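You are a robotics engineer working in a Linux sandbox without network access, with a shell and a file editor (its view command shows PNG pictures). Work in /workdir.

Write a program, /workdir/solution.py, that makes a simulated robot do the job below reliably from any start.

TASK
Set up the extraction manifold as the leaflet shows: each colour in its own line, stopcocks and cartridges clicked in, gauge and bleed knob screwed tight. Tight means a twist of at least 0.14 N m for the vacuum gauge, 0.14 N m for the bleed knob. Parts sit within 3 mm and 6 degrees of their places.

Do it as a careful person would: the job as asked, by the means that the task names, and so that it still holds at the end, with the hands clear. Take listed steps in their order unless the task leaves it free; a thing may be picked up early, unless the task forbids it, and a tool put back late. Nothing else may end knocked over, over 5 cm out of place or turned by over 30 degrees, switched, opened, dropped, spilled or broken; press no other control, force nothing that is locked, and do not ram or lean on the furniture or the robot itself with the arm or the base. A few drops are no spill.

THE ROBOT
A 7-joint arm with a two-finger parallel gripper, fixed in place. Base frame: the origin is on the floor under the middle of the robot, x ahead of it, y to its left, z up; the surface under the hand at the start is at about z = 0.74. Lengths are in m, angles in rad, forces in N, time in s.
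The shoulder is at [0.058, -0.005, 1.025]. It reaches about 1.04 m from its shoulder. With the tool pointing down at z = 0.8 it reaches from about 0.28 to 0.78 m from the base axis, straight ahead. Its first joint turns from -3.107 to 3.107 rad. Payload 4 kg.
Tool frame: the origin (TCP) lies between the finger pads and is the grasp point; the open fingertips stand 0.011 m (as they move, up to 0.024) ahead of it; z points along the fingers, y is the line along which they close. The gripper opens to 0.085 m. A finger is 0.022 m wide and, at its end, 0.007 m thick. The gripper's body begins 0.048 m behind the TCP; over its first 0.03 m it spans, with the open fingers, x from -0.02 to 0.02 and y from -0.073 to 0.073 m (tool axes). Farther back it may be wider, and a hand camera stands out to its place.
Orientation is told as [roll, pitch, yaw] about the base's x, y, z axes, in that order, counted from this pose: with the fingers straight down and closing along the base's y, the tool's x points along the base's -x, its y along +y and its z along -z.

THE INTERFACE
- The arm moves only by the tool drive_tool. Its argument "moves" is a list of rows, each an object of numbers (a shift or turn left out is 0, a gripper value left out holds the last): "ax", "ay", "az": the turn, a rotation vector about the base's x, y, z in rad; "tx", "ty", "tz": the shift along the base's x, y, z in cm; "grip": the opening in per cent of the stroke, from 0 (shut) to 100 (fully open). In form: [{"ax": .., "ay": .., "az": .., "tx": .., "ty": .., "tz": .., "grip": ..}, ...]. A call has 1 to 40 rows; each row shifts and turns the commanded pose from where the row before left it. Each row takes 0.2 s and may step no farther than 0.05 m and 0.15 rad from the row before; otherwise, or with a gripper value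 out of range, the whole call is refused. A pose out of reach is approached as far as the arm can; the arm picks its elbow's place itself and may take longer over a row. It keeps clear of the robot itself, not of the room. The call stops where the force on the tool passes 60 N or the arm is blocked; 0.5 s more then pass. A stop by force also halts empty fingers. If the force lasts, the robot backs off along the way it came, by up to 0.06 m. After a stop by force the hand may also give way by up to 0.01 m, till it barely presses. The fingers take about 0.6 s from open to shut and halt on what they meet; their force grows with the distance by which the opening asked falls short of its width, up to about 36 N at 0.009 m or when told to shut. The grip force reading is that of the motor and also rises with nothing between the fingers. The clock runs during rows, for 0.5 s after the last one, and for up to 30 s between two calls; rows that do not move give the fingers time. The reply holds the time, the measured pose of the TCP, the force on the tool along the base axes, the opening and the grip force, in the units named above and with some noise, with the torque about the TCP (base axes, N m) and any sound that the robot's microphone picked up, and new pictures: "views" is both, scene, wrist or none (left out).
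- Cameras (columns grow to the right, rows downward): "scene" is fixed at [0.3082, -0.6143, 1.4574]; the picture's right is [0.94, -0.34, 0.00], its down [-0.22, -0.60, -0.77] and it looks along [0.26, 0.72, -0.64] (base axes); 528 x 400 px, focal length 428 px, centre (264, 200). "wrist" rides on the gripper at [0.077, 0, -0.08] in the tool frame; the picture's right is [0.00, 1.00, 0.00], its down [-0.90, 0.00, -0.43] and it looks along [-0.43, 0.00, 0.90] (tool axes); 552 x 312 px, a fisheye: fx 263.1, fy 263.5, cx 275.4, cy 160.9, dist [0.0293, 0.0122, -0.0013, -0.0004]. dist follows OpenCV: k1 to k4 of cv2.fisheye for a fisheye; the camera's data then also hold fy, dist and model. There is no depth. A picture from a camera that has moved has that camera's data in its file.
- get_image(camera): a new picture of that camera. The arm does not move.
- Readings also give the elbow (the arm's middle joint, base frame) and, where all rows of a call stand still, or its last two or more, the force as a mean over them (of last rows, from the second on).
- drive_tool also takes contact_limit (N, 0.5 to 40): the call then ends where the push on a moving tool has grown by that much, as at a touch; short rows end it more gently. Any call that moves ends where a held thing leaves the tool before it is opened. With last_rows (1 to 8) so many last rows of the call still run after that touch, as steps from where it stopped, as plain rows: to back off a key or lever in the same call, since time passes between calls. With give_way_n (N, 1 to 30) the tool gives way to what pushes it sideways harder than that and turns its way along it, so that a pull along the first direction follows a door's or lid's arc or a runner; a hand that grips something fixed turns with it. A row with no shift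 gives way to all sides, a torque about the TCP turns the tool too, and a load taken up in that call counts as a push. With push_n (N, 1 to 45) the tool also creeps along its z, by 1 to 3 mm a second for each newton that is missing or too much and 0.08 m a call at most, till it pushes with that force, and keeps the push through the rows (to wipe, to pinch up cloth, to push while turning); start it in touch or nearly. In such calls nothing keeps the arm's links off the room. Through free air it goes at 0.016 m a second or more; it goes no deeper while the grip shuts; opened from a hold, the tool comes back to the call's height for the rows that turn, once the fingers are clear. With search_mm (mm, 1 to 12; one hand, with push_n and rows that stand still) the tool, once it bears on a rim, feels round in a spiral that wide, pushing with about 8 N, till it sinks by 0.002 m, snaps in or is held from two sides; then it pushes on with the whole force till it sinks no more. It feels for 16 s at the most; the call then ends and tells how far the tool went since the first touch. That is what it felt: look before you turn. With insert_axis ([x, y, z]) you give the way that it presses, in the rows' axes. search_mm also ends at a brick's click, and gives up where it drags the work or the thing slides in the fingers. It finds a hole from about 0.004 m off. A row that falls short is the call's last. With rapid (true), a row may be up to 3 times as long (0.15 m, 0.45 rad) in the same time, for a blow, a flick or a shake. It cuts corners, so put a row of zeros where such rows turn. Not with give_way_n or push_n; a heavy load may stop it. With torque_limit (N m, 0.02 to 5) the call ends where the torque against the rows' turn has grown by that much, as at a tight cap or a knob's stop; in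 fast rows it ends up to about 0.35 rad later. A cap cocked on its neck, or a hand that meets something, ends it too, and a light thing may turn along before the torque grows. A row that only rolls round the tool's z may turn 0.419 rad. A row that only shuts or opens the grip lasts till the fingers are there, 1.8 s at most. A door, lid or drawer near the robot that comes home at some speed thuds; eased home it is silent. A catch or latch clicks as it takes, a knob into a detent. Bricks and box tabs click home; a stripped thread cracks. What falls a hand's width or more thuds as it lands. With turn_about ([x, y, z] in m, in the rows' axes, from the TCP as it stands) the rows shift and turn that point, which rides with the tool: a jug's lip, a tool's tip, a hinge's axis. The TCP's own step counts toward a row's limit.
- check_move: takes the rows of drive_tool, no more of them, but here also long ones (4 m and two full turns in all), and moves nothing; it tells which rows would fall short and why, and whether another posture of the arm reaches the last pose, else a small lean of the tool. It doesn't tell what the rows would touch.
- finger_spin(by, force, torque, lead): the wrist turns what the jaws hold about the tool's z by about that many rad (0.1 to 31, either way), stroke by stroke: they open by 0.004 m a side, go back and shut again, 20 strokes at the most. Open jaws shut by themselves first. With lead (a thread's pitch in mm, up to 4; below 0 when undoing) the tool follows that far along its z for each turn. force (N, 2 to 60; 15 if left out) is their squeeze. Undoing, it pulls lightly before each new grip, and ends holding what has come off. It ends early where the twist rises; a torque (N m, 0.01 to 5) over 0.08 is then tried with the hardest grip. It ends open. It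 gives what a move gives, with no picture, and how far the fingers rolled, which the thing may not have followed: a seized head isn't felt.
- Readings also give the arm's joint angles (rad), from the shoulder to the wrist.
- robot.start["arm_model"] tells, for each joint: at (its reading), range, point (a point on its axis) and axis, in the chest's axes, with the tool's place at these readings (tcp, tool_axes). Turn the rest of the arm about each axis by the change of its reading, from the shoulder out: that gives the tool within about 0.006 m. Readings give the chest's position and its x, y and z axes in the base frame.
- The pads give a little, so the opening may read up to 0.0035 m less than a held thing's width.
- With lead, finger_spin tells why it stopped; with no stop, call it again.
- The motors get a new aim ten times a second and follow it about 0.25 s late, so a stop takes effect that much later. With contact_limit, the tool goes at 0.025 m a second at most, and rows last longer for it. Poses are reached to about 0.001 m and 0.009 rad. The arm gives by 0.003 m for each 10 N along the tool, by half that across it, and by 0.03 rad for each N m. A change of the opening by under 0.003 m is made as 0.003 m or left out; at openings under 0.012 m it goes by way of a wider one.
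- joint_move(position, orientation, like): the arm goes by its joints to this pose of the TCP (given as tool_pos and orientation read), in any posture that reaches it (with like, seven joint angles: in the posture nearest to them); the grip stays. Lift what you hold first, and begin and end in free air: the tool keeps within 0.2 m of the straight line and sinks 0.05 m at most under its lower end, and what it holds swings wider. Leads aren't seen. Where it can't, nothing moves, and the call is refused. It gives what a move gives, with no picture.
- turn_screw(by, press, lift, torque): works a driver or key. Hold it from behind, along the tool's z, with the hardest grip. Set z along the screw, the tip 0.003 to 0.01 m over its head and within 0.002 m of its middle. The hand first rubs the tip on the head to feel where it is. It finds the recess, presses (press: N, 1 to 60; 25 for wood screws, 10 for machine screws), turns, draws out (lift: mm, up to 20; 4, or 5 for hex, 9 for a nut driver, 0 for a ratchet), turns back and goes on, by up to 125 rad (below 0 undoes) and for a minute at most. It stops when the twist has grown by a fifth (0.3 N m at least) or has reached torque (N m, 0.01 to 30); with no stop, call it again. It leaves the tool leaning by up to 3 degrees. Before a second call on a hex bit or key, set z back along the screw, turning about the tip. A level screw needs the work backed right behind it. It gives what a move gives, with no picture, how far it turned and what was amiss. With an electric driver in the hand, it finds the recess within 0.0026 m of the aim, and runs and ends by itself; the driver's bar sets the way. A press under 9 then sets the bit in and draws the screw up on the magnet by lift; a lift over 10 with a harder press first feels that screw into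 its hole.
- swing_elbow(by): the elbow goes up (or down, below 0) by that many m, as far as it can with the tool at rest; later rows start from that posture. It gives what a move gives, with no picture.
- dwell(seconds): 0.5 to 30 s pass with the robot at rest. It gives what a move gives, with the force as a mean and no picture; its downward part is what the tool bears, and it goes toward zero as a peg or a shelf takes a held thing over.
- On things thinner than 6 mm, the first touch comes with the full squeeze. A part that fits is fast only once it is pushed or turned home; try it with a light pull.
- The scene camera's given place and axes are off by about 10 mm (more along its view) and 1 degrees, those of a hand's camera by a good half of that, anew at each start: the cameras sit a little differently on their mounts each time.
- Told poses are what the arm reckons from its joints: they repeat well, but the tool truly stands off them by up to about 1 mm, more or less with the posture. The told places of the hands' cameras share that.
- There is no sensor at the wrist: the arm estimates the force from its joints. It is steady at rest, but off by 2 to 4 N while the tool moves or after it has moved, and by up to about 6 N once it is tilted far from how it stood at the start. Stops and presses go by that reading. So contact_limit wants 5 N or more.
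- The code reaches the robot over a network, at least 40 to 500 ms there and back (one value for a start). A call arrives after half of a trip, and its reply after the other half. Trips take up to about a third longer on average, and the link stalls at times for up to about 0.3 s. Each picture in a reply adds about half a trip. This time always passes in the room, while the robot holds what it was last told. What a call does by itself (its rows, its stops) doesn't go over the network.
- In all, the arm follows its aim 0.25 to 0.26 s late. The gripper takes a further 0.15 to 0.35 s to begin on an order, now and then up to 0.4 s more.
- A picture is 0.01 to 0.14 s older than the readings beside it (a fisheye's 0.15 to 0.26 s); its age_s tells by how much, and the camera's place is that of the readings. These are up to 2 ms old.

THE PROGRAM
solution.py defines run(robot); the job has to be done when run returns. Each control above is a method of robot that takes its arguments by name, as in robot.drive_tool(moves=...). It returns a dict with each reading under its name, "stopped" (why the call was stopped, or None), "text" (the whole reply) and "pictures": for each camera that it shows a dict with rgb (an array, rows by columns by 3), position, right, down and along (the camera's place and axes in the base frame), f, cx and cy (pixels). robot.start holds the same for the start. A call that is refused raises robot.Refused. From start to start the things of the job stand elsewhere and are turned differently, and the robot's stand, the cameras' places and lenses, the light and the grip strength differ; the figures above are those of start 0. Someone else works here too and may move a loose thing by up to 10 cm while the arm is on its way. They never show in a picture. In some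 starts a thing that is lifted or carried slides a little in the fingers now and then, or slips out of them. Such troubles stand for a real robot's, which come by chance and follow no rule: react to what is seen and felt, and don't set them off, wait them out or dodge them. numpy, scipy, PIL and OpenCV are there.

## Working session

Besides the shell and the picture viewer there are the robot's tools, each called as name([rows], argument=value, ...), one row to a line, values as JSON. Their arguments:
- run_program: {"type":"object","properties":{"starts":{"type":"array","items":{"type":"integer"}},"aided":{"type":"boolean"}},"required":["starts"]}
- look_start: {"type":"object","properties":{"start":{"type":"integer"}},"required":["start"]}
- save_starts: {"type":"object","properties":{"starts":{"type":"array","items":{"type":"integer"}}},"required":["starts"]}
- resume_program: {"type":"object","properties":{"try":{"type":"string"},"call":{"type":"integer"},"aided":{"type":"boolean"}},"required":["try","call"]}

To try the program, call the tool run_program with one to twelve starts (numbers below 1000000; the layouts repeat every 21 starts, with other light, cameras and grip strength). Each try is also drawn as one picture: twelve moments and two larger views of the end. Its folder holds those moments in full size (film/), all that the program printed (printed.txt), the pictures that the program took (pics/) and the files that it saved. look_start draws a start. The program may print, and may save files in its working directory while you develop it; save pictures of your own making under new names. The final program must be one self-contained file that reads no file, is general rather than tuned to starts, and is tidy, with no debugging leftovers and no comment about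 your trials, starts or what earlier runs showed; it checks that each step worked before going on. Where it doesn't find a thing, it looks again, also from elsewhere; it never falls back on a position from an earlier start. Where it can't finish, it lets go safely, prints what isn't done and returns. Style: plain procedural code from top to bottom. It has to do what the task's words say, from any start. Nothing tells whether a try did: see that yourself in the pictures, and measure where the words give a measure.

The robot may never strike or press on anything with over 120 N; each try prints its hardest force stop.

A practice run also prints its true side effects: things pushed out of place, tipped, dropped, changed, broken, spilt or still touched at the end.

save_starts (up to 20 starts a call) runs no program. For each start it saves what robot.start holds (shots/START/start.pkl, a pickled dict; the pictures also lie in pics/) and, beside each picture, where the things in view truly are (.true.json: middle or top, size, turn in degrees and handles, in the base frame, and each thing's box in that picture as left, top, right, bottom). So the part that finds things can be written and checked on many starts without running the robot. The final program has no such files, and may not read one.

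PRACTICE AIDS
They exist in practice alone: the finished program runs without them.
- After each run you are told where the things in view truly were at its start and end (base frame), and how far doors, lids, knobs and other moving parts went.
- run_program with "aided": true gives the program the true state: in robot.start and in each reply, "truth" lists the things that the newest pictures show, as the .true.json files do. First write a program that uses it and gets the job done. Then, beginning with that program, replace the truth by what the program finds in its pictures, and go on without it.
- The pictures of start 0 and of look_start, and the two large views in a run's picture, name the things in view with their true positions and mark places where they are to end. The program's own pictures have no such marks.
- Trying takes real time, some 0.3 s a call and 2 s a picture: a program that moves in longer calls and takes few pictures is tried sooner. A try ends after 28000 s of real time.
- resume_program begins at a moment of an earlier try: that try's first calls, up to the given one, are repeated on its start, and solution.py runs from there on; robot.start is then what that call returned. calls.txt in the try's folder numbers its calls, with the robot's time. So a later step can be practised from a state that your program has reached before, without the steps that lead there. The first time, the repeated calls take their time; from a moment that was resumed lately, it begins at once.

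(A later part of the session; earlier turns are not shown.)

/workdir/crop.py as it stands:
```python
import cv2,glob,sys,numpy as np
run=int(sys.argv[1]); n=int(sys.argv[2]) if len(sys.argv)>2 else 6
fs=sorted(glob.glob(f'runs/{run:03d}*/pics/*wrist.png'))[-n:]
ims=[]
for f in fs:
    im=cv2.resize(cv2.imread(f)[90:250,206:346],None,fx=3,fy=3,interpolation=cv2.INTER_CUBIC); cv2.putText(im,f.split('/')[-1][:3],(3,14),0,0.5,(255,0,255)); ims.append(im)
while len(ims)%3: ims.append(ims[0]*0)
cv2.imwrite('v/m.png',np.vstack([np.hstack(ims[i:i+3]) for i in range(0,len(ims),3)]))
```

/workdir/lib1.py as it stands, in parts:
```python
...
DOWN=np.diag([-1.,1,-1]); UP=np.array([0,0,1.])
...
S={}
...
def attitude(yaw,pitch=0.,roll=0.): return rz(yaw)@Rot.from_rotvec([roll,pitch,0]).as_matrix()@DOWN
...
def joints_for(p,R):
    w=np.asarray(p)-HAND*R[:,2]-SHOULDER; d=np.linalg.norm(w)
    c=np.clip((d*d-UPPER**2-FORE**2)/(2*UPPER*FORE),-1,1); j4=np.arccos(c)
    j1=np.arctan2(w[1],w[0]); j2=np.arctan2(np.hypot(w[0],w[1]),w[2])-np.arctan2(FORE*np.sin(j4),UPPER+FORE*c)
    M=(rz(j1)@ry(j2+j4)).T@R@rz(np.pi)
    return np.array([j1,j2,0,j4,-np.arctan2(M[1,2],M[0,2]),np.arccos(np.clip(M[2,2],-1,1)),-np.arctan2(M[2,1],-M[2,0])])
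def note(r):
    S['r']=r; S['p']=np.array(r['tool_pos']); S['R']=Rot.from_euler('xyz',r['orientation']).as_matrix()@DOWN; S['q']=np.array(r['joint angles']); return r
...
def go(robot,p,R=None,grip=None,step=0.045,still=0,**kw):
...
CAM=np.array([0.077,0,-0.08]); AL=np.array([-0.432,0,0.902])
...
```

resume_program(try="013_start12", call=72, aided=true)

```text
start 12: the program ran to its end; ended at 479 s after 32 calls; force stops 0; side effects: none; picture: runs/015_start12/film.png
truly, at the start (base frame, m): glass vacuum chamber middle [0.571, 0.087, 0.794], turned -87.0 degrees; tube carrier middle [0.388, 0.322, 0.783], turned -175.0 degrees; chamber lid middle [0.394, 0.138, 0.76], turned -106.0 degrees; collection tube middle [0.645, 0.336, 0.784], turned -84.0 degrees; sample cup middle [0.406, -0.2, 0.764], turned 138.0 degrees; collection tube middle [0.636, 0.428, 0.784], turned -84.0 degrees; sample cup middle [0.69, -0.212, 0.764], turned 96.0 degrees; collection tube middle [0.65, 0.291, 0.784], turned -84.0 degrees; sample cup middle [0.632, -0.33, 0.764], turned -104.0 degrees; collection tube middle [0.641, 0.382, 0.784], turned -84.0 degrees; sample cup middle [0.383, -0.312, 0.764], turned 156.0 degrees; stopcock middle [0.523, -0.257, 0.746], turned -150.0 degrees; sorbent cartridge middle [0.602, 0.286, 0.779], turned -84.0 degrees; stopcock middle [0.694, -0.089, 0.746], turned 36.0 degrees; sorbent cartridge middle [0.597, 0.332, 0.779], turned -84.0 degrees; stopcock middle [0.484, -0.268, 0.746], turned 55.0 degrees
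truly, at the end (base frame, m): glass vacuum chamber middle [0.571, 0.087, 0.794], turned -87.0 degrees; tube carrier middle [0.56, 0.117, 0.794], turned -87.0 degrees; chamber lid middle [0.559, 0.117, 0.861], turned -87.0 degrees; sample cup middle [0.557, 0.188, 0.969], turned 48.0 degrees; sample cup middle [0.69, -0.212, 0.764], turned 96.0 degrees; collection tube middle [0.649, 0.29, 0.784], turned -85.0 degrees; sample cup middle [0.632, -0.33, 0.764], turned -104.0 degrees; collection tube middle [0.64, 0.382, 0.784], turned -85.0 degrees; sample cup middle [0.383, -0.312, 0.764], turned 156.0 degrees; stopcock middle [0.553, 0.189, 0.879], turned -86.0 degrees; sorbent cartridge middle [0.556, 0.189, 0.924], turned -39.0 degrees; stopcock middle [0.694, -0.089, 0.746], turned 36.0 degrees; sorbent cartridge middle [0.597, 0.332, 0.779], turned -85.0 degrees; stopcock middle [0.484, -0.268, 0.746], turned 55.0 degrees; sorbent cartridge middle [0.588, 0.423, 0.779], turned -85.0 degrees; stopcock middle [0.464, -0.014, 0.746], turned 92.0 degrees
, 0.19, 0.924] -38.0 0 [0.889, 0.959] {}
jaws 0.024 0.0245 0.1 [-0.6, 0.6, 1.4]
go [0.5572 0.1907 1.06  ] err mm [ -1.1   0.4 -14.3] mrad [4. 7. 9.] q [ 0.39  0.54  0.06  1.12 -0.04  1.48 -0.28] F [-1.3, 1.5, -0.3] gap 0.0245   t 457.6
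   truth stopcock [0.553, 0.189, 0.879] -86.0 0 [0.862, 0.897] {}
   truth sorbent cartridge [0.556, 0.188, 0.924] -38.0 1 [0.889, 0.959] {}
go [ 0.406 -0.2    1.06 ] err mm [ 0.  -0.3 -1.6] mrad [-3.  1. -3.] q [-0.32  0.22  0.27  1.57 -0.06  1.35  0.64] F [-0.5, 0.9, 0.9] gap 0.0403   t 460.8
go [ 0.406  -0.2     0.8238] err mm [ 0.1  0.2 -0. ] mrad [-5.  3. -3.] q [-0.37  0.54  0.22  1.98 -0.19  0.64  0.76] F [-1.4, 0.8, 0.8] gap 0.0403   t 463.1
go [ 0.406  -0.2     0.7958] err mm [ 0.7 -0.4 -0. ] mrad [-5.  1. -3.] q [-0.39  0.6   0.2   2.   -0.22  0.56  0.78] F [-0.7, 0.3, 0.8] gap 0.0403   t 464.5
jaws 0.024 0.0281 20.2 [-0.8, 0.3, 0.5]
go [ 0.4065 -0.2002  1.06  ] err mm [-0.8  1.   0.4] mrad [-5.  1. -3.] q [-0.31  0.22  0.27  1.57 -0.06  1.36  0.64] F [-0.8, 0.5, 0.1] gap 0.0281   t 468.5
go [0.5563 0.1906 1.06  ] err mm [ 0.2 -0.2 -0.1] mrad [-2.  7. -6.] q [ 0.7   0.6   0.68  1.09 -0.36  1.58 -1.64] F [-0.9, -0.3, 0.2] gap 0.0281   t 471.8
go [0.5563 0.1906 1.0238] err mm [ 0.1 -0.3  0.3] mrad [ 2.  5. -2.] q [ 0.73  0.61  0.7   1.19 -0.38  1.48 -1.61] F [-0.8, 0.7, -0.4] gap 0.0281   t 473.1
   truth sample cup [0.556, 0.189, 0.992] 48.0 0 [0.968, 1.016] {}
   truth stopcock [0.553, 0.189, 0.879] -86.0 0 [0.862, 0.897] {}
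   truth sorbent cartridge [0.556, 0.188, 0.924] -38.0 1 [0.889, 0.959] {}
down clock: 475.9|tool_pos: [0.5568, 0.19, 1.0008]|orientation: [0.007, 0.0, 1.62]|ft_force: [-0.6, -0.3, 0.6]|torque: [0.07, 0.08, -0.11]|finger_gap: 0.0281|grip_force: 19.9|stopped in row 8: the force on the tool changed by as much as was asked; the commanded pose now lies on the row's line, as far along as the tool got
   truth sample cup [0.557, 0.188, 0.969] 48.0 0 [0.945, 0.993] {}
   truth stopcock [0.553, 0.189, 0.879] -86.0 0 [0.862, 0.897] {}
   truth sorbent cartridge [0.556, 0.189, 0.924] -39.0 1 [0.889, 0.959] {}
jaws 0.04 0.0403 0.1 [-0.5, -0.2, -0.1]
go [0.5568 0.19   1.08  ] err mm [-0.8 -0.2  0.5] mrad [ 0. -4. -1.] q [ 0.7   0.59  0.69  1.03 -0.36  1.64 -1.64] F [0.3, 0.0, 0.1] gap 0.0403   t 478.7
   truth sample cup [0.557, 0.188, 0.969] 48.0 1 [0.945, 0.993] {}
   truth stopcock [0.553, 0.189, 0.879] -86.0 0 [0.862, 0.897] {}
   truth sorbent cartridge [0.556, 0.189, 0.924] -39.0 1 [0.889, 0.959] {}
```

```bash
cd /workdir && cut -c1-260 runs/015*/printed.txt; python3 crop.py 15 18; python3 -c "
import cv2; im=cv2.imread('v/m.png'); h=im.shape[0]//2; import numpy as np; cv2.imwrite('v/m.png',cv2.resize(np.hstack([im[:h],im[h:]]),None,fx=.75,fy=.75))"
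```

```text
jaws 0.022 0.022 0.1 [-0.7, 0.6, 2.0]
   truth stopcock [0.556, 0.194, 0.881] -174.0 0 [0.863, 0.898] {}
go [0.5384 0.1822 0.948 ] err mm [-0.4  0.3 -0.6] mrad [-0. -2.  1.] q [ 0.57  0.3   0.38  2.27 -2.13  0.35 -0.85] F [-0.9, 0.8, 0.3] gap 0.022   t 413.0
   truth stopcock [0.556, 0.194, 0.881] -174.0 0 [0.863, 0.898] {}
go [0.5563 0.1906 0.95  ] err mm [-0.5 -0.9  0.4] mrad [2. 5. 8.] q [ 0.43  0.6   0.12  1.34 -0.07  1.22 -0.25] F [-1.9, 0.3, -0.1] gap 0.022   t 419.4
go [0.5563 0.1906 0.9345] err mm [ 0.1 -0.1  1.1] mrad [4. 5. 4.] q [ 0.43  0.62  0.11  1.36 -0.08  1.18 -0.25] F [-1.8, -0.3, 0.4] gap 0.022   t 421.4
   truth stopcock [0.556, 0.194, 0.881] -174.0 0 [0.863, 0.898] {}
go [0.5563 0.1906 0.914 ] err mm [ 0.2 -0.4  0. ] mrad [4. 7. 4.] q [ 0.43  0.64  0.11  1.39 -0.08  1.12 -0.24] F [-1.2, 0.4, 1.1] gap 0.022   t 423.1
jaws 0 0.0119 42.2 [-1.2, 0.6, 1.1]
   truth stopcock [0.556, 0.193, 0.881] -173.0 3 [0.863, 0.899] {}
go [0.5565 0.1902 0.914 ] err mm [ 0.  -0.3  0.1] mrad [-2.  2.  5.] q [ 0.22  0.66 -0.26  1.39  0.17  1.12  1.08] F [-2.1, 0.6, 1.6] gap 0.0119   t 427.9
   truth stopcock [0.553, 0.188, 0.881] -86.0 2 [0.863, 0.899] {}
push28 clock: 430.0|tool_pos: [0.5561, 0.1903, 0.9124]|orientation: [0.005, -0.002, -1.569]|ft_force: [-8.6, -2.4, 27.1]|mean force: [-6.98, -1.71, 20.49]|torque: [-0.16, 0.29, -0.32]|finger_gap: 0.0119|grip_force: 42.1|heard: snap
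   truth stopcock [0.553, 0.189, 0.88] -86.0 1 [0.862, 0.897] {}
go [0.5561 0.1903 0.9154] err mm [-0.4  0.1 -3.1] mrad [ 0. -2.  0.] q [ 0.22  0.65 -0.25  1.4   0.18  1.11  1.07] F [-7.2, -1.8, 22.7] gap 0.0119   t 431.6
   truth stopcock [0.553, 0.189, 0.88] -86.0 1 [0.862, 0.897] {}
jaws 0.024 0.0238 0.0 [-1.9, 0.5, 1.7]
go [0.5563 0.19   0.99  ] err mm [  0.3  -0.2 -13.5] mrad [ 4.  3. -2.] q [ 0.21  0.6  -0.27  1.28  0.16  1.28  1.09] F [-1.2, 0.5, -0.1] gap 0.0238   t 434.9
go [0.602 0.286 0.99 ] err mm [ 0.8  0.6 -0.9] mrad [10.  1.  7.] q [ 0.57  0.79  0.23  0.86 -0.18  1.5  -1.07] F [-1.0, -0.9, 0.2] gap 0.0238   t 439.3
go [0.602  0.286  0.8545] err mm [ 0.3 -0.5 -0.6] mrad [8. 2. 7.] q [ 0.58  0.88  0.21  1.12 -0.19  1.16 -1.04] F [-1.7, -0.3, 1.3] gap 0.0238   t 441.2
go [0.602  0.286  0.8195] err mm [ 0.   0.  -0.2] mrad [8. 2. 7.] q [ 0.58  0.92  0.21  1.15 -0.2   1.08 -1.03] F [-0.8, 0.1, 1.2] gap 0.0238   t 442.7
jaws 0 0.0158 42.3 [-0.7, 0.1, 1.6]
go [0.602  0.2861 1.    ] err mm [ 0.1 -0.8 -0.2] mrad [8. 2. 7.] q [ 0.56  0.79  0.22  0.83 -0.17  1.54 -1.07] F [-0.7, 0.0, 0.0] gap 0.0158   t 446.2
go [0.5563 0.1906 1.    ] err mm [0.1 0.9 0.2] mrad [7. 2. 2.] q [ 0.4   0.56  0.07  1.23 -0.04  1.34 -0.28] F [-0.7, -0.3, 0.7] gap 0.0158   t 448.2
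go [0.5563 0.1906 0.9765] err mm [-0.1  0.4  0.2] mrad [5. 1. 1.] q [ 0.4   0.58  0.07  1.28 -0.04  1.28 -0.28] F [-0.7, 0.5, 0.7] gap 0.0158   t 449.5
   truth stopcock [0.553, 0.189, 0.879] -86.0 0 [0.862, 0.897] {}
   truth sorbent cartridge [0.555, 0.19, 0.936] -38.0 0 [0.901, 0.971] {}
down clock: 451.4|tool_pos: [0.5568, 0.1905, 0.9715]|orientation: [-0.005, -0.001, -3.091]|ft_force: [-0.2, 1.0, 2.2]|torque: [-0.12, 0.24, 0.02]|finger_gap: 0.0158|grip_force: 42.3|stopped in row 4: the force on the tool changed by as much as was asked; the c
   truth stopcock [0.552, 0.19, 0.879] -86.0 0 [0.862, 0.897] {}
   truth sorbent cartridge [0.556, 0.19, 0.931] -38.0 0 [0.896, 0.966] {}
push28 clock: 453.5|tool_pos: [0.5572, 0.1908, 0.9644]|orientation: [-0.005, 0.005, -3.091]|ft_force: [-3.6, -1.3, 24.7]|mean force: [-2.73, -0.36, 17.2]|torque: [-0.31, 0.42, 0.03]|finger_gap: 0.0158|grip_force: 41.9|heard: snap
   truth stopcock [0.552, 0.19, 0.879] -86.0 0 [0.862, 0.897] {}
   truth sorbent cartridge [0.556, 0.19, 0.924] -38.0 0 [0.889, 0.959] {}
jaws 0.024 0.0245 0.1 [-0.6, 0.6, 1.4]
go [0.5572 0.1907 1.06  ] err mm [ -1.1   0.4 -14.3] mrad [4. 7. 9.] q [ 0.39  0.54  0.06  1.12 -0.04  1.48 -0.28] F [-1.3, 1.5, -0.3] gap 0.0245   t 457.6
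   truth stopcock [0.553, 0.189, 0.879] -86.0 0 [0.862, 0.897] {}
   truth sorbent cartridge [0.556, 0.188, 0.924] -38.0 1 [0.889, 0.959] {}
go [ 0.406 -0.2    1.06 ] err mm [ 0.  -0.3 -1.6] mrad [-3.  1. -3.] q [-0.32  0.22  0.27  1.57 -0.06  1.35  0.64] F [-0.5, 0.9, 0.9] gap 0.0403   t 460.8
go [ 0.406  -0.2     0.8238] err mm [ 0.1  0.2 -0. ] mrad [-5.  3. -3.] q [-0.37  0.54  0.22  1.98 -0.19  0.64  0.76] F [-1.4, 0.8, 0.8] gap 0.0403   t 463.1
go [ 0.406  -0.2     0.7958] err mm [ 0.7 -0.4 -0. ] mrad [-5.  1. -3.] q [-0.39  0.6   0.2   2.   -0.22  0.56  0.78] F [-0.7, 0.3, 0.8] gap 0.0403   t 464.5
jaws 0.024 0.0281 20.2 [-0.8, 0.3, 0.5]
go [ 0.4065 -0.2002  1.06  ] err mm [-0.8  1.   0.4] mrad [-5.  1. -3.] q [-0.31  0.22  0.27  1.57 -0.06  1.36  0.64] F [-0.8, 0.5, 0.1] gap 0.0281   t 468.5
go [0.5563 0.1906 1.06  ] err mm [ 0.2 -0.2 -0.1] mrad [-2.  7. -6.] q [ 0.7   0.6   0.68  1.09 -0.36  1.58 -1.64] F [-0.9, -0.3, 0.2] gap 0.0281   t 471.8
go [0.5563 0.1906 1.0238] err mm [ 0.1 -0.3  0.3] mrad [ 2.  5. -2.] q [ 0.73  0.61  0.7   1.19 -0.38  1.48 -1.61] F [-0.8, 0.7, -0.4] gap 0.0281   t 473.1
   truth sample cup [0.556, 0.189, 0.992] 48.0 0 [0.968, 1.016] {}
   truth stopcock [0.553, 0.189, 0.879] -86.0 0 [0.862, 0.897] {}
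   truth sorbent cartridge [0.556, 0.188, 0.924] -38.0 1 [0.889, 0.959] {}
down clock: 475.9|tool_pos: [0.5568, 0.19, 1.0008]|orientation: [0.007, 0.0, 1.62]|ft_force: [-0.6, -0.3, 0.6]|torque: [0.07, 0.08, -0.11]|finger_gap: 0.0281|grip_force: 19.9|stopped in row 8: the force on the tool changed by as much as was asked; the commande
   truth sample cup [0.557, 0.188, 0.969] 48.0 0 [0.945, 0.993] {}
   truth stopcock [0.553, 0.189, 0.879] -86.0 0 [0.862, 0.897] {}
   truth sorbent cartridge [0.556, 0.189, 0.924] -39.0 1 [0.889, 0.959] {}
jaws 0.04 0.0403 0.1 [-0.5, -0.2, -0.1]
go [0.5568 0.19   1.08  ] err mm [-0.8 -0.2  0.5] mrad [ 0. -4. -1.] q [ 0.7   0.59  0.69  1.03 -0.36  1.64 -1.64] F [0.3, 0.0, 0.1] gap 0.0403   t 478.7
   truth sample cup [0.557, 0.188, 0.969] 48.0 1 [0.945, 0.993] {}
   truth stopcock [0.553, 0.189, 0.879] -86.0 0 [0.862, 0.897] {}
   truth sorbent cartridge [0.556, 0.189, 0.924] -39.0 1 [0.889, 0.959] {}
```

View /workdir/v/m.png

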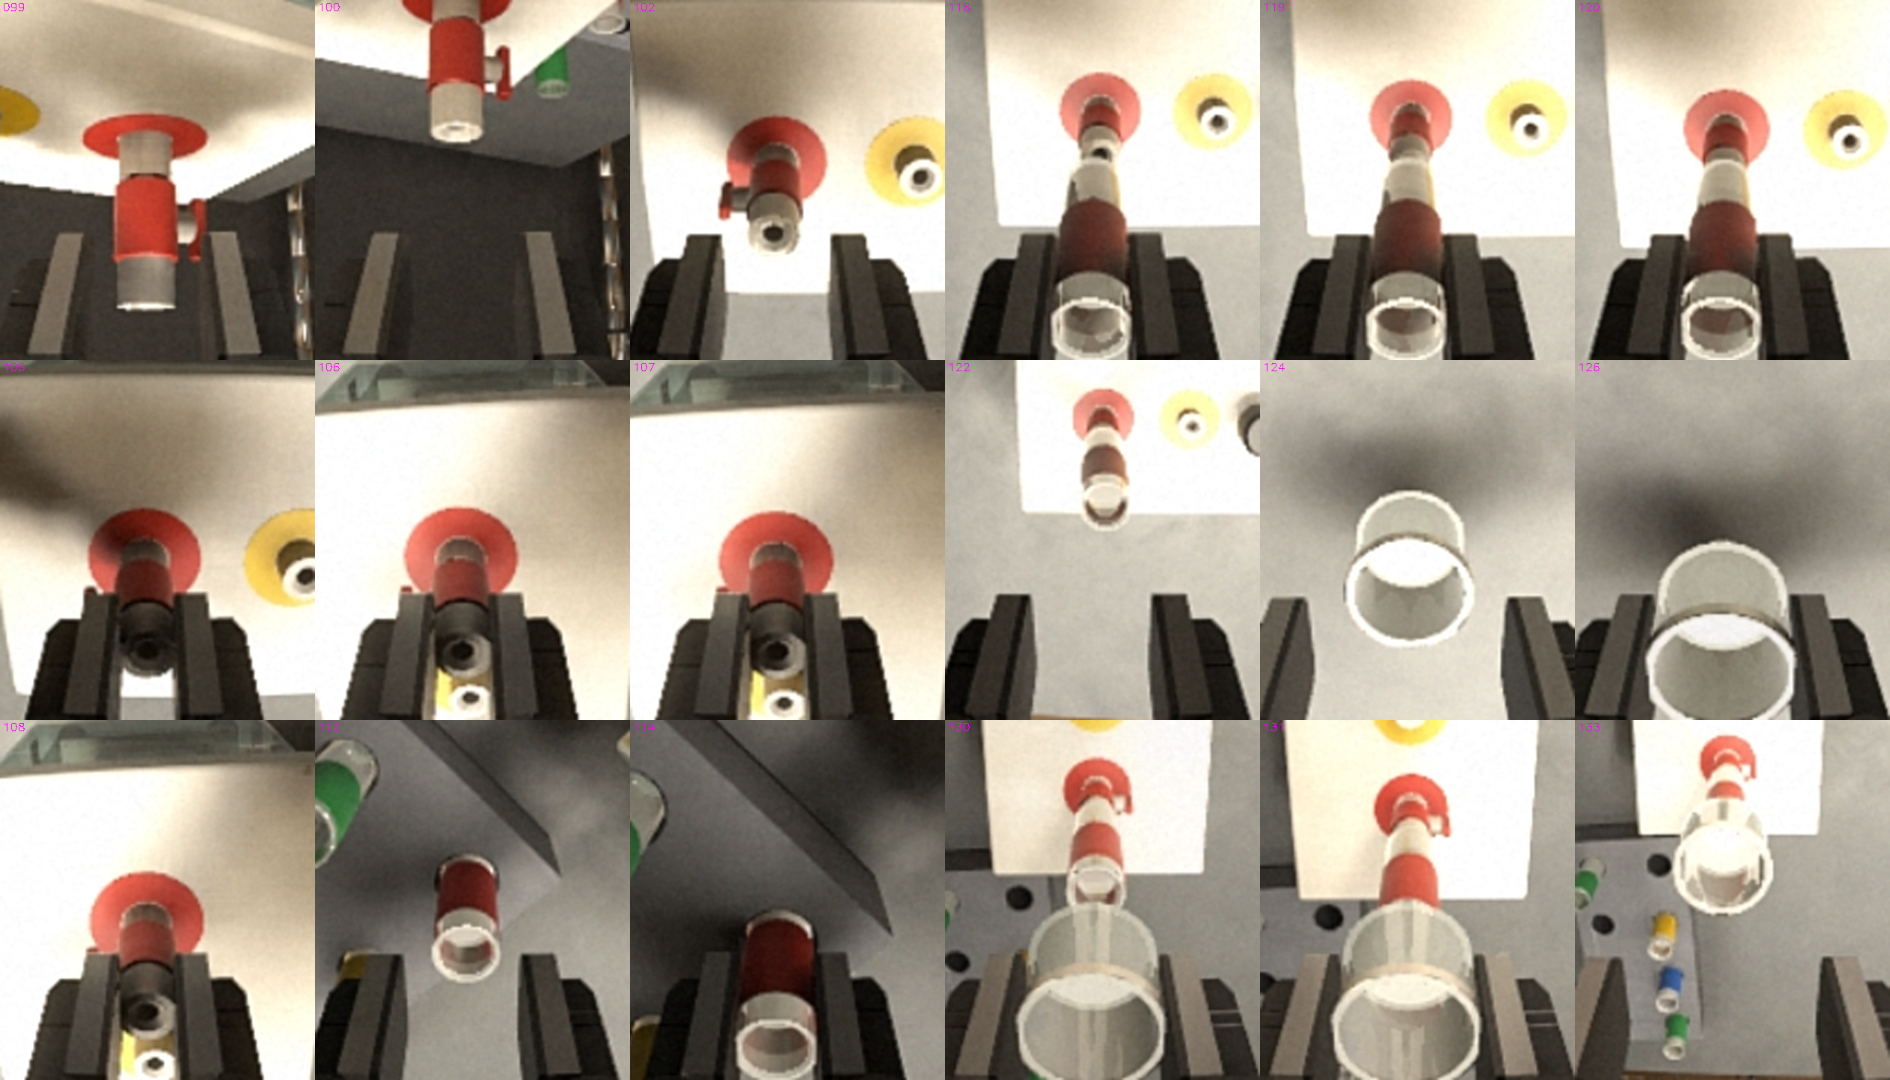

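```bash
cd /workdir
cat > ex.py <<'E'
import json
def run(robot):
    note(robot.start); T={}
    def keep(r):
        for t in r.get('truth',[]): T[(t['name'],tuple(t['centre']))]=t
    keep(robot.start)
    first=True
    for i,y in enumerate((0.40,0.16,-0.08,-0.32)):
        for x in (0.40,0.57,0.74)[::1 if i%2==0 else -1]:
            R=attitude(np.pi,0.447); p=np.array([x,y,1.14])-R@CAM
            if first: note(robot.joint_move(position=p.tolist(),orientation=Rot.from_matrix(R@DOWN).as_euler('xyz').tolist(),like=joints_for(p,R).tolist())); first=False
            r=go(robot,p,R,views='wrist',still=1); keep(r)
    print(S['q'],S['p']-p)
    json.dump(list(T.values()),open('truth.json','w'))
E
cat lib1.py ex.py > solution.py; python3 -c "
exec(open('lib1.py').read()); R=attitude(np.pi,0.447); print(R@AL, R[:,2], R@CAM)"
```

```text
[ 0.0003 -0.     -1.0001] [ 0.4323 -0.     -0.9017] [ 0.0349 -0.      0.1054]
```

run_program(starts=[0,1,2,3,4,5,6,7,8,9,10], aided=true)

```text
start 0: the program ran to its end; ended at 34 s after 13 calls; force stops 0; side effects: none; picture: runs/016_start0/film.png
truly, at the start (base frame, m): glass vacuum chamber middle [0.71, 0.253, 0.794], turned -5.0 degrees; tube carrier middle [0.412, 0.443, 0.783], turned 34.0 degrees; chamber lid middle [0.4, 0.221, 0.76], turned -104.0 degrees; collection tube middle [0.609, 0.431, 0.784], turned -91.0 degrees; sample cup middle [0.482, -0.249, 0.764], turned -78.0 degrees; collection tube middle [0.611, 0.523, 0.784], turned -91.0 degrees; sample cup middle [0.357, -0.059, 0.764], turned -176.0 degrees; collection tube middle [0.608, 0.385, 0.784], turned -91.0 degrees; sample cup middle [0.507, 0.013, 0.764], turned 62.0 degrees; collection tube middle [0.61, 0.477,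 0.784], turned -91.0 degrees; sample cup middle [0.597, -0.285, 0.764], turned 108.0 degrees; stopcock middle [0.662, -0.04, 0.746], turned -13.0 degrees; sorbent cartridge middle [0.56, 0.386, 0.779], turned -91.0 degrees; stopcock middle [0.599, 0.015, 0.746], turned 122.0 degrees; sorbent cartridge middle [0.561, 0.432, 0.779], turned -91.0 degrees; stopcock middle [0.615, -0.225, 0.746], turned -94.0 degrees
truly, at the end (base frame, m): glass vacuum chamber middle [0.71, 0.253, 0.794], turned -5.0 degrees; tube carrier middle [0.412, 0.443, 0.783], turned 34.0 degrees; chamber lid middle [0.4, 0.221, 0.76], turned -104.0 degrees; collection tube middle [0.609, 0.431, 0.784], turned -91.0 degrees; sample cup middle [0.482, -0.249, 0.764], turned -78.0 degrees; collection tube middle [0.611, 0.523, 0.784], turned -91.0 degrees; sample cup middle [0.357, -0.059, 0.764], turned -176.0 degrees; collection tube middle [0.608, 0.385, 0.784], turned -91.0 degrees; sample cup middle [0.507, 0.013, 0.764], turned 62.0 degrees; collection tube middle [0.61, 0.477, 0.784], turned -91.0 degrees; sample cup middle [0.597, -0.285, 0.764], turned 108.0 degrees; stopcock middle [0.662, -0.04, 0.746], turned -13.0 degrees; sorbent cartridge middle [0.56, 0.386, 0.779], turned -91.0 degrees; stopcock middle [0.599, 0.015, 0.746], turned 122.0 degrees; sorbent cartridge middle [0.561, 0.432, 0.779], turned -91.0 degrees; stopcock middle [0.615, -0.225, 0.746], turned -94.0 degrees
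[-0.459  0.206  0.761  1.824 -0.644  1.086  1.482] [-0.0001  0.0003 -0.0002]

start 1: the program ran to its end; ended at 27 s after 13 calls; force stops 0; side effects: none; picture: runs/016_start1/film.png
truly, at the start (base frame, m): glass vacuum chamber middle [0.625, 0.134, 0.794], turned 93.0 degrees; tube carrier middle [0.423, 0.336, 0.783], turned 97.0 degrees; chamber lid middle [0.414, 0.141, 0.76], turned 16.0 degrees; collection tube middle [0.671, 0.412, 0.784], turned -79.0 degrees; sample cup middle [0.43, -0.087, 0.764], turned 36.0 degrees; collection tube middle [0.653, 0.502, 0.784], turned -79.0 degrees; sample cup middle [0.516, -0.172, 0.764], turned 167.0 degrees; collection tube middle [0.68, 0.367, 0.784], turned -79.0 degrees; sample cup middle [0.638, -0.277, 0.764], turned -160.0 degrees; collection tube middle [0.662, 0.457, 0.784], turned -79.0 degrees; sample cup middle [0.598, -0.373, 0.764], turned 24.0 degrees; stopcock middle [0.659, -0.029, 0.746], turned 47.0 degrees; sorbent cartridge middle [0.633, 0.358, 0.779], turned -79.0 degrees; stopcock middle [0.534, -0.096, 0.746], turned 26.0 degrees; sorbent cartridge middle [0.624, 0.403, 0.779], turned -79.0 degrees; stopcock middle [0.439, -0.002, 0.746], turned -59.0 degrees
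truly, at the end (base frame, m): glass vacuum chamber middle [0.625, 0.134, 0.794], turned 93.0 degrees; tube carrier middle [0.423, 0.336, 0.783], turned 97.0 degrees; chamber lid middle [0.414, 0.141, 0.76], turned 16.0 degrees; collection tube middle [0.671, 0.412, 0.784], turned -79.0 degrees; sample cup middle [0.43, -0.087, 0.764], turned 36.0 degrees; collection tube middle [0.653, 0.502, 0.784], turned -79.0 degrees; sample cup middle [0.516, -0.172, 0.764], turned 167.0 degrees; collection tube middle [0.68, 0.367, 0.784], turned -79.0 degrees; sample cup middle [0.638, -0.277, 0.764], turned -160.0 degrees; collection tube middle [0.662, 0.457, 0.784], turned -79.0 degrees; sample cup middle [0.598, -0.373, 0.764], turned 24.0 degrees; stopcock middle [0.659, -0.029, 0.746], turned 47.0 degrees; sorbent cartridge middle [0.633, 0.358, 0.779], turned -79.0 degrees; stopcock middle [0.534, -0.096, 0.746], turned 26.0 degrees; sorbent cartridge middle [0.624, 0.403, 0.779], turned -79.0 degrees; stopcock middle [0.439, -0.002, 0.746], turned -59.0 degrees
[-0.396  0.218  0.841  1.819 -0.658  1.108  1.497] [-0.0007  0.0002  0.0002]

start 2: the program ran to its end; ended at 26 s after 13 calls; force stops 0; side effects: none; picture: runs/016_start2/film.png
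truly, at the start (base frame, m): glass vacuum chamber middle [0.637, 0.107, 0.794], turned -91.0 degrees; tube carrier middle [0.449, 0.374, 0.783], turned -165.0 degrees; chamber lid middle [0.437, 0.128, 0.76], turned -177.0 degrees; collection tube middle [0.677, 0.361, 0.784], turned -102.0 degrees; sample cup middle [0.432, -0.022, 0.764], turned 119.0 degrees; collection tube middle [0.696, 0.451, 0.784], turned -102.0 degrees; sample cup middle [0.485, -0.269, 0.764], turned -14.0 degrees; collection tube middle [0.668, 0.316, 0.784], turned -102.0 degrees; sample cup middle [0.711, -0.341, 0.764], turned -29.0 degrees; collection tube middle [0.687, 0.406, 0.784], turned -102.0 degrees; sample cup middle [0.541, -0.362, 0.764], turned -110.0 degrees; stopcock middle [0.597, -0.09, 0.746], turned -176.0 degrees; sorbent cartridge middle [0.621, 0.325, 0.779], turned -102.0 degrees; stopcock middle [0.5, -0.214, 0.746], turned 149.0 degrees; sorbent cartridge middle [0.63, 0.37, 0.779], turned -102.0 degrees; stopcock middle [0.713, -0.243, 0.746], turned -35.0 degrees
truly, at the end (base frame, m): glass vacuum chamber middle [0.637, 0.107, 0.794], turned -91.0 degrees; tube carrier middle [0.449, 0.374, 0.783], turned -165.0 degrees; chamber lid middle [0.437, 0.128, 0.76], turned -177.0 degrees; collection tube middle [0.677, 0.361, 0.784], turned -102.0 degrees; sample cup middle [0.432, -0.022, 0.764], turned 119.0 degrees; collection tube middle [0.696, 0.451, 0.784], turned -102.0 degrees; sample cup middle [0.485, -0.269, 0.764], turned -14.0 degrees; collection tube middle [0.668, 0.316, 0.784], turned -102.0 degrees; sample cup middle [0.711, -0.341, 0.764], turned -29.0 degrees; collection tube middle [0.687, 0.406, 0.784], turned -102.0 degrees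; sample cup middle [0.541, -0.362, 0.764], turned -110.0 degrees; stopcock middle [0.597, -0.09, 0.746], turned -176.0 degrees; sorbent cartridge middle [0.621, 0.325, 0.779], turned -102.0 degrees; stopcock middle [0.5, -0.214, 0.746], turned 149.0 degrees; sorbent cartridge middle [0.63, 0.37, 0.779], turned -102.0 degrees; stopcock middle [0.713, -0.243, 0.746], turned -35.0 degrees
[-0.454  0.202  0.764  1.826 -0.641  1.082  1.477] [-0.0005 -0.0001  0.0001]

start 3: the program ran to its end; ended at 34 s after 13 calls; force stops 0; side effects: none; picture: runs/016_start3/film.png
truly, at the start (base frame, m): glass vacuum chamber middle [0.66, 0.138, 0.794], turned 81.0 degrees; tube carrier middle [0.45, 0.391, 0.783], turned -143.0 degrees; chamber lid middle [0.445, 0.195, 0.76], turned 9.0 degrees; collection tube middle [0.663, 0.405, 0.784], turned -118.0 degrees; sample cup middle [0.418, -0.25, 0.764], turned 25.0 degrees; collection tube middle [0.705, 0.487, 0.784], turned -118.0 degrees; sample cup middle [0.536, 0.041, 0.764], turned 56.0 degrees; collection tube middle [0.641, 0.364, 0.784], turned -118.0 degrees; sample cup middle [0.722, -0.242, 0.764], turned -118.0 degrees; collection tube middle [0.684, 0.446, 0.784], turned -118.0 degrees; sample cup middle [0.405, 0.087, 0.764], turned 61.0 degrees; stopcock middle [0.541, -0.156, 0.746], turned -150.0 degrees; sorbent cartridge middle [0.599, 0.387, 0.779], turned -118.0 degrees; stopcock middle [0.745, -0.149, 0.746], turned -25.0 degrees; sorbent cartridge middle [0.62, 0.427, 0.779], turned -118.0 degrees; stopcock middle [0.562, -0.206, 0.746], turned 145.0 degrees
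truly, at the end (base frame, m): glass vacuum chamber middle [0.66, 0.138, 0.794], turned 81.0 degrees; tube carrier middle [0.45, 0.391, 0.783], turned -143.0 degrees; chamber lid middle [0.445, 0.195, 0.76], turned 9.0 degrees; collection tube middle [0.663, 0.405, 0.784], turned -118.0 degrees; sample cup middle [0.418, -0.25, 0.764], turned 25.0 degrees; collection tube middle [0.705, 0.487, 0.784], turned -118.0 degrees; sample cup middle [0.536, 0.041, 0.764], turned 56.0 degrees; collection tube middle [0.641, 0.364, 0.784], turned -118.0 degrees; sample cup middle [0.722, -0.242, 0.764], turned -118.0 degrees; collection tube middle [0.684, 0.446, 0.784], turned -118.0 degrees; sample cup middle [0.405, 0.087, 0.764], turned 61.0 degrees; stopcock middle [0.541, -0.156, 0.746], turned -150.0 degrees; sorbent cartridge middle [0.599, 0.387, 0.779], turned -118.0 degrees; stopcock middle [0.745, -0.149, 0.746], turned -25.0 degrees; sorbent cartridge middle [0.62, 0.427, 0.779], turned -118.0 degrees; stopcock middle [0.562, -0.206, 0.746], turned 145.0 degrees
[-0.433  0.211  0.796  1.822 -0.653  1.096  1.494] [-0.     -0.0001  0.0004]

start 4: the program ran to its end; ended at 32 s after 13 calls; force stops 0; side effects: none; picture: runs/016_start4/film.png
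truly, at the start (base frame, m): glass vacuum chamber middle [0.656, 0.146, 0.794], turned -82.0 degrees; tube carrier middle [0.422, 0.274, 0.783], turned -179.0 degrees; chamber lid middle [0.437, 0.12, 0.76], turned 157.0 degrees; collection tube middle [0.57, 0.419, 0.784], turned -88.0 degrees; sample cup middle [0.731, -0.202, 0.764], turned -35.0 degrees; collection tube middle [0.566, 0.511, 0.784], turned -88.0 degrees; sample cup middle [0.456, -0.039, 0.764], turned 49.0 degrees; collection tube middle [0.572, 0.373, 0.784], turned -88.0 degrees; sample cup middle [0.544, -0.065, 0.764], turned -40.0 degrees; collection tube middle [0.568, 0.465, 0.784], turned -88.0 degrees; sample cup middle [0.544, -0.166, 0.764], turned -130.0 degrees; stopcock middle [0.625, -0.281, 0.746], turned 29.0 degrees; sorbent cartridge middle [0.524, 0.371, 0.779], turned -88.0 degrees; stopcock middle [0.501, -0.109, 0.746], turned 26.0 degrees; sorbent cartridge middle [0.522, 0.417, 0.779], turned -88.0 degrees; stopcock middle [0.56, -0.316, 0.746], turned -143.0 degrees
truly, at the end (base frame, m): glass vacuum chamber middle [0.656, 0.146, 0.794], turned -82.0 degrees; tube carrier middle [0.422, 0.274, 0.783], turned -179.0 degrees; chamber lid middle [0.437, 0.12, 0.76], turned 157.0 degrees; collection tube middle [0.57, 0.419, 0.784], turned -88.0 degrees; sample cup middle [0.731, -0.202, 0.764], turned -35.0 degrees; sample cup middle [0.456, -0.039, 0.764], turned 49.0 degrees; collection tube middle [0.572, 0.373, 0.784], turned -88.0 degrees; sample cup middle [0.544, -0.065, 0.764], turned -40.0 degrees; collection tube middle [0.568, 0.465, 0.784], turned -88.0 degrees; sample cup middle [0.544, -0.166, 0.764], turned -130.0 degrees; stopcock middle [0.625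, -0.281, 0.746], turned 29.0 degrees; sorbent cartridge middle [0.524, 0.371, 0.779], turned -88.0 degrees; stopcock middle [0.501, -0.109, 0.746], turned 26.0 degrees; sorbent cartridge middle [0.522, 0.417, 0.779], turned -88.0 degrees; stopcock middle [0.56, -0.316, 0.746], turned -143.0 degrees; stopcock middle [0.673, -0.276, 0.746], turned -2.0 degrees
[-0.4    0.211  0.829  1.824 -0.654  1.093  1.491] [0.0003 0.     0.0005]

start 5: the program ran to its end; ended at 28 s after 13 calls; force stops 0; side effects: none; picture: runs/016_start5/film.png
truly, at the start (base frame, m): glass vacuum chamber middle [0.609, 0.083, 0.794], turned 85.0 degrees; tube carrier middle [0.426, 0.342, 0.783], turned 135.0 degrees; chamber lid middle [0.35, 0.096, 0.76], turned -103.0 degrees; collection tube middle [0.694, 0.357, 0.784], turned -77.0 degrees; sample cup middle [0.487, -0.114, 0.764], turned -179.0 degrees; collection tube middle [0.674, 0.447, 0.784], turned -77.0 degrees; sample cup middle [0.646, -0.375, 0.764], turned 21.0 degrees; collection tube middle [0.704, 0.312, 0.784], turned -77.0 degrees; sample cup middle [0.687, -0.248, 0.754], turned -65.0 degrees; collection tube middle [0.684, 0.402, 0.784], turned -77.0 degrees; sample cup middle [0.488, -0.274, 0.764], turned 106.0 degrees; stopcock middle [0.461, -0.189, 0.746], turned -66.0 degrees; sorbent cartridge middle [0.657, 0.302, 0.779], turned -77.0 degrees; stopcock middle [0.421, -0.084, 0.75], turned 85.0 degrees; sorbent cartridge middle [0.647, 0.347, 0.779], turned -77.0 degrees; stopcock middle [0.379, -0.076, 0.75], turned 124.0 degrees
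truly, at the end (base frame, m): glass vacuum chamber middle [0.609, 0.083, 0.794], turned 85.0 degrees; tube carrier middle [0.426, 0.342, 0.783], turned 135.0 degrees; chamber lid middle [0.35, 0.096, 0.76], turned -103.0 degrees; collection tube middle [0.694, 0.357, 0.784], turned -77.0 degrees; sample cup middle [0.487, -0.114, 0.764], turned -179.0 degrees; collection tube middle [0.674, 0.447, 0.784], turned -77.0 degrees; sample cup middle [0.646, -0.375, 0.764], turned 21.0 degrees; collection tube middle [0.704, 0.312, 0.784], turned -77.0 degrees; sample cup middle [0.687, -0.248, 0.754], turned -65.0 degrees; collection tube middle [0.684, 0.402, 0.784], turned -77.0 degrees; sample cup middle [0.488, -0.274, 0.764], turned 106.0 degrees; stopcock middle [0.461, -0.189, 0.746], turned -66.0 degrees; sorbent cartridge middle [0.657, 0.302, 0.779], turned -77.0 degrees; stopcock middle [0.421, -0.084, 0.75], turned 85.0 degrees; sorbent cartridge middle [0.647, 0.347, 0.779], turned -77.0 degrees; stopcock middle [0.379, -0.076, 0.75], turned 124.0 degrees
[-0.422  0.204  0.799  1.831 -0.649  1.08   1.489] [-0.0002  0.0003  0.0002]

start 6: the program ran to its end; ended at 30 s after 13 calls; force stops 0; side effects: none; picture: runs/016_start6/film.png
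truly, at the start (base frame, m): glass vacuum chamber middle [0.727, 0.208, 0.794], turned -10.0 degrees; tube carrier middle [0.393, 0.429, 0.783], turned 15.0 degrees; chamber lid middle [0.497, 0.212, 0.76], turned -89.0 degrees; collection tube middle [0.655, 0.408, 0.784], turned -113.0 degrees; sample cup middle [0.505, -0.063, 0.764], turned -179.0 degrees; collection tube middle [0.691, 0.493, 0.784], turned -113.0 degrees; sample cup middle [0.464, -0.131, 0.764], turned 134.0 degrees; collection tube middle [0.637, 0.366, 0.784], turned -113.0 degrees; sample cup middle [0.439, -0.272, 0.764], turned -144.0 degrees; collection tube middle [0.673, 0.45, 0.784], turned -113.0 degrees; sample cup middle [0.64, -0.322, 0.764], turned 133.0 degrees; stopcock middle [0.358, 0.12, 0.746], turned -125.0 degrees; sorbent cartridge middle [0.593, 0.385, 0.779], turned -113.0 degrees; stopcock middle [0.596, -0.312, 0.746], turned -28.0 degrees; sorbent cartridge middle [0.611, 0.427, 0.779], turned -113.0 degrees; stopcock middle [0.652, 0.029, 0.746], turned 139.0 degrees
truly, at the end (base frame, m): glass vacuum chamber middle [0.727, 0.208, 0.794], turned -10.0 degrees; tube carrier middle [0.393, 0.429, 0.783], turned 15.0 degrees; chamber lid middle [0.497, 0.212, 0.76], turned -89.0 degrees; collection tube middle [0.655, 0.408, 0.784], turned -113.0 degrees; sample cup middle [0.505, -0.063, 0.764], turned -179.0 degrees; collection tube middle [0.691, 0.493, 0.784], turned -113.0 degrees; sample cup middle [0.464, -0.131, 0.764], turned 134.0 degrees; collection tube middle [0.637, 0.366, 0.784], turned -113.0 degrees; sample cup middle [0.439, -0.272, 0.764], turned -144.0 degrees; collection tube middle [0.673, 0.45, 0.784], turned -113.0 degrees; sample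 cup middle [0.64, -0.322, 0.764], turned 133.0 degrees; stopcock middle [0.358, 0.12, 0.746], turned -125.0 degrees; sorbent cartridge middle [0.593, 0.385, 0.779], turned -113.0 degrees; stopcock middle [0.596, -0.312, 0.746], turned -28.0 degrees; sorbent cartridge middle [0.611, 0.427, 0.779], turned -113.0 degrees; stopcock middle [0.652, 0.029, 0.746], turned 139.0 degrees
[-0.443  0.206  0.777  1.824 -0.646  1.084  1.478] [0.0004 0.0002 0.0002]

start 7: the program ran to its end; ended at 27 s after 13 calls; force stops 0; side effects: none; picture: runs/016_start7/film.png
truly, at the start (base frame, m): glass vacuum chamber middle [0.597, 0.188, 0.794], turned 82.0 degrees; tube carrier middle [0.399, 0.443, 0.783], turned 7.0 degrees; chamber lid middle [0.45, 0.21, 0.76], turned -90.0 degrees; collection tube middle [0.607, 0.437, 0.784], turned -116.0 degrees; sample cup middle [0.326, -0.047, 0.764], turned 17.0 degrees; collection tube middle [0.648, 0.52, 0.784], turned -116.0 degrees; sample cup middle [0.486, -0.18, 0.764], turned -123.0 degrees; collection tube middle [0.587, 0.396, 0.784], turned -116.0 degrees; sample cup middle [0.514, -0.054, 0.764], turned 66.0 degrees; collection tube middle [0.628, 0.478, 0.784], turned -116.0 degrees; sample cup middle [0.675, -0.081, 0.764], turned 108.0 degrees; stopcock middle [0.549, -0.006, 0.746], turned -133.0 degrees; sorbent cartridge middle [0.544, 0.417, 0.779], turned -116.0 degrees; stopcock middle [0.471, -0.103, 0.746], turned 47.0 degrees; sorbent cartridge middle [0.564, 0.458, 0.779], turned -116.0 degrees; stopcock middle [0.396, 0.052, 0.746], turned 27.0 degrees
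truly, at the end (base frame, m): glass vacuum chamber middle [0.597, 0.188, 0.794], turned 82.0 degrees; tube carrier middle [0.399, 0.443, 0.783], turned 7.0 degrees; chamber lid middle [0.45, 0.21, 0.76], turned -90.0 degrees; collection tube middle [0.607, 0.437, 0.784], turned -116.0 degrees; sample cup middle [0.326, -0.047, 0.764], turned 17.0 degrees; collection tube middle [0.648, 0.52, 0.784], turned -116.0 degrees; sample cup middle [0.486, -0.18, 0.764], turned -123.0 degrees; collection tube middle [0.587, 0.396, 0.784], turned -116.0 degrees; sample cup middle [0.514, -0.054, 0.764], turned 66.0 degrees; collection tube middle [0.628, 0.478, 0.784], turned -116.0 degrees; sample cup middle [0.675, -0.081, 0.764], turned 108.0 degrees; stopcock middle [0.549, -0.006, 0.746], turned -133.0 degrees; sorbent cartridge middle [0.544, 0.417, 0.779], turned -116.0 degrees; stopcock middle [0.471, -0.103, 0.746], turned 47.0 degrees; sorbent cartridge middle [0.564, 0.458, 0.779], turned -116.0 degrees; stopcock middle [0.396, 0.052, 0.746], turned 27.0 degrees
[-0.408  0.218  0.826  1.82  -0.656  1.101  1.491] [ 0.0001 -0.0001 -0.0005]

start 8: the program ran to its end; ended at 28 s after 13 calls; force stops 0; side effects: none; picture: runs/016_start8/film.png
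truly, at the start (base frame, m): glass vacuum chamber middle [0.644, 0.093, 0.794], turned -91.0 degrees; tube carrier middle [0.474, 0.397, 0.783], turned 142.0 degrees; chamber lid middle [0.421, 0.158, 0.76], turned 45.0 degrees; collection tube middle [0.704, 0.342, 0.784], turned -94.0 degrees; sample cup middle [0.612, -0.379, 0.764], turned -128.0 degrees; collection tube middle [0.711, 0.434, 0.784], turned -94.0 degrees; sample cup middle [0.713, -0.371, 0.764], turned 43.0 degrees; collection tube middle [0.7, 0.296, 0.784], turned -94.0 degrees; sample cup middle [0.509, -0.019, 0.764], turned 16.0 degrees; collection tube middle [0.708, 0.388, 0.784], turned -94.0 degrees; sample cup middle [0.401, -0.221, 0.764], turned 78.0 degrees; stopcock middle [0.655, -0.317, 0.746], turned 64.0 degrees; sorbent cartridge middle [0.653, 0.3, 0.779], turned -94.0 degrees; stopcock middle [0.698, -0.284, 0.746], turned -156.0 degrees; sorbent cartridge middle [0.656, 0.346, 0.779], turned -94.0 degrees; stopcock middle [0.674, -0.107, 0.746], turned -151.0 degrees
truly, at the end (base frame, m): glass vacuum chamber middle [0.644, 0.093, 0.794], turned -91.0 degrees; tube carrier middle [0.474, 0.397, 0.783], turned 142.0 degrees; chamber lid middle [0.421, 0.158, 0.76], turned 45.0 degrees; collection tube middle [0.704, 0.342, 0.784], turned -94.0 degrees; sample cup middle [0.612, -0.379, 0.764], turned -128.0 degrees; collection tube middle [0.711, 0.434, 0.784], turned -94.0 degrees; sample cup middle [0.713, -0.371, 0.764], turned 43.0 degrees; collection tube middle [0.7, 0.296, 0.784], turned -94.0 degrees; sample cup middle [0.509, -0.019, 0.764], turned 16.0 degrees; collection tube middle [0.708, 0.388, 0.784], turned -94.0 degrees; sample cup middle [0.401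, -0.221, 0.764], turned 78.0 degrees; stopcock middle [0.655, -0.317, 0.746], turned 64.0 degrees; sorbent cartridge middle [0.653, 0.3, 0.779], turned -94.0 degrees; stopcock middle [0.698, -0.284, 0.746], turned -156.0 degrees; sorbent cartridge middle [0.656, 0.346, 0.779], turned -94.0 degrees; stopcock middle [0.674, -0.107, 0.746], turned -151.0 degrees
[-0.424  0.211  0.798  1.82  -0.644  1.093  1.478] [-0.0001  0.0003 -0.0002]

start 9: the program ran to its end; ended at 32 s after 13 calls; force stops 0; side effects: none; picture: runs/016_start9/film.png
truly, at the start (base frame, m): glass vacuum chamber middle [0.6, 0.111, 0.794], turned -86.0 degrees; tube carrier middle [0.461, 0.4, 0.783], turned 119.0 degrees; chamber lid middle [0.363, 0.16, 0.76], turned 83.0 degrees; collection tube middle [0.7, 0.367, 0.784], turned -74.0 degrees; sample cup middle [0.472, 0.211, 0.764], turned -10.0 degrees; collection tube middle [0.675, 0.456, 0.784], turned -74.0 degrees; sample cup middle [0.466, 0.029, 0.764], turned 34.0 degrees; collection tube middle [0.712, 0.323, 0.784], turned -74.0 degrees; sample cup middle [0.654, -0.189, 0.764], turned -175.0 degrees; collection tube middle [0.687, 0.412, 0.784], turned -74.0 degrees; sample cup middle [0.415, -0.15, 0.764], turned -173.0 degrees; stopcock middle [0.416, -0.067, 0.746], turned 155.0 degrees; sorbent cartridge middle [0.666, 0.31, 0.779], turned -74.0 degrees; stopcock middle [0.486, -0.052, 0.746], turned 76.0 degrees; sorbent cartridge middle [0.654, 0.354, 0.779], turned -74.0 degrees; stopcock middle [0.656, -0.259, 0.746], turned 91.0 degrees
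truly, at the end (base frame, m): glass vacuum chamber middle [0.6, 0.111, 0.794], turned -86.0 degrees; tube carrier middle [0.461, 0.4, 0.783], turned 119.0 degrees; chamber lid middle [0.363, 0.16, 0.76], turned 83.0 degrees; collection tube middle [0.7, 0.367, 0.784], turned -74.0 degrees; sample cup middle [0.472, 0.211, 0.764], turned -10.0 degrees; collection tube middle [0.675, 0.456, 0.784], turned -74.0 degrees; sample cup middle [0.466, 0.029, 0.764], turned 34.0 degrees; collection tube middle [0.712, 0.323, 0.784], turned -74.0 degrees; sample cup middle [0.654, -0.189, 0.764], turned -175.0 degrees; collection tube middle [0.687, 0.412, 0.784], turned -74.0 degrees; sample cup middle [0.415, -0.15, 0.764], turned -173.0 degrees; stopcock middle [0.416, -0.067, 0.746], turned 155.0 degrees; sorbent cartridge middle [0.666, 0.31, 0.779], turned -74.0 degrees; stopcock middle [0.486, -0.052, 0.746], turned 76.0 degrees; sorbent cartridge middle [0.654, 0.354, 0.779], turned -74.0 degrees; stopcock middle [0.656, -0.259, 0.746], turned 91.0 degrees
[-0.461  0.202  0.756  1.824 -0.637  1.084  1.477] [-0.0008  0.0003  0.0002]

start 10: the program ran to its end; ended at 32 s after 13 calls; force stops 0; side effects: none; picture: runs/016_start10/film.png
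truly, at the start (base frame, m): glass vacuum chamber middle [0.578, 0.138, 0.794], turned -91.0 degrees; tube carrier middle [0.463, 0.468, 0.783], turned 60.0 degrees; chamber lid middle [0.449, 0.225, 0.76], turned -91.0 degrees; collection tube middle [0.674, 0.409, 0.784], turned -88.0 degrees; sample cup middle [0.475, -0.239, 0.764], turned 13.0 degrees; collection tube middle [0.671, 0.501, 0.784], turned -88.0 degrees; sample cup middle [0.617, -0.011, 0.754], turned -180.0 degrees; collection tube middle [0.675, 0.363, 0.784], turned -88.0 degrees; sample cup middle [0.471, -0.173, 0.764], turned -90.0 degrees; collection tube middle [0.672, 0.455, 0.784], turned -88.0 degrees; sample cup middle [0.504, -0.087, 0.764], turned 128.0 degrees; stopcock middle [0.341, 0.078, 0.746], turned -148.0 degrees; sorbent cartridge middle [0.627, 0.362, 0.779], turned -88.0 degrees; stopcock middle [0.495, -0.315, 0.746], turned -149.0 degrees; sorbent cartridge middle [0.626, 0.408, 0.779], turned -88.0 degrees; stopcock middle [0.672, 0.063, 0.746], turned 101.0 degrees
truly, at the end (base frame, m): glass vacuum chamber middle [0.578, 0.138, 0.794], turned -91.0 degrees; tube carrier middle [0.463, 0.468, 0.783], turned 60.0 degrees; chamber lid middle [0.449, 0.225, 0.76], turned -91.0 degrees; collection tube middle [0.674, 0.409, 0.784], turned -88.0 degrees; sample cup middle [0.475, -0.239, 0.764], turned 13.0 degrees; collection tube middle [0.671, 0.501, 0.784], turned -88.0 degrees; sample cup middle [0.617, -0.011, 0.754], turned -180.0 degrees; collection tube middle [0.675, 0.363, 0.784], turned -88.0 degrees; sample cup middle [0.471, -0.173, 0.764], turned -90.0 degrees; collection tube middle [0.672, 0.455, 0.784], turned -88.0 degrees; sample cup middle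 [0.504, -0.087, 0.764], turned 128.0 degrees; stopcock middle [0.341, 0.078, 0.746], turned -148.0 degrees; sorbent cartridge middle [0.627, 0.362, 0.779], turned -88.0 degrees; stopcock middle [0.495, -0.315, 0.746], turned -149.0 degrees; sorbent cartridge middle [0.626, 0.408, 0.779], turned -88.0 degrees; stopcock middle [0.672, 0.063, 0.746], turned 101.0 degrees
[-0.449  0.209  0.777  1.819 -0.648  1.094  1.489] [-0.0001 -0.0003  0.0001]
```

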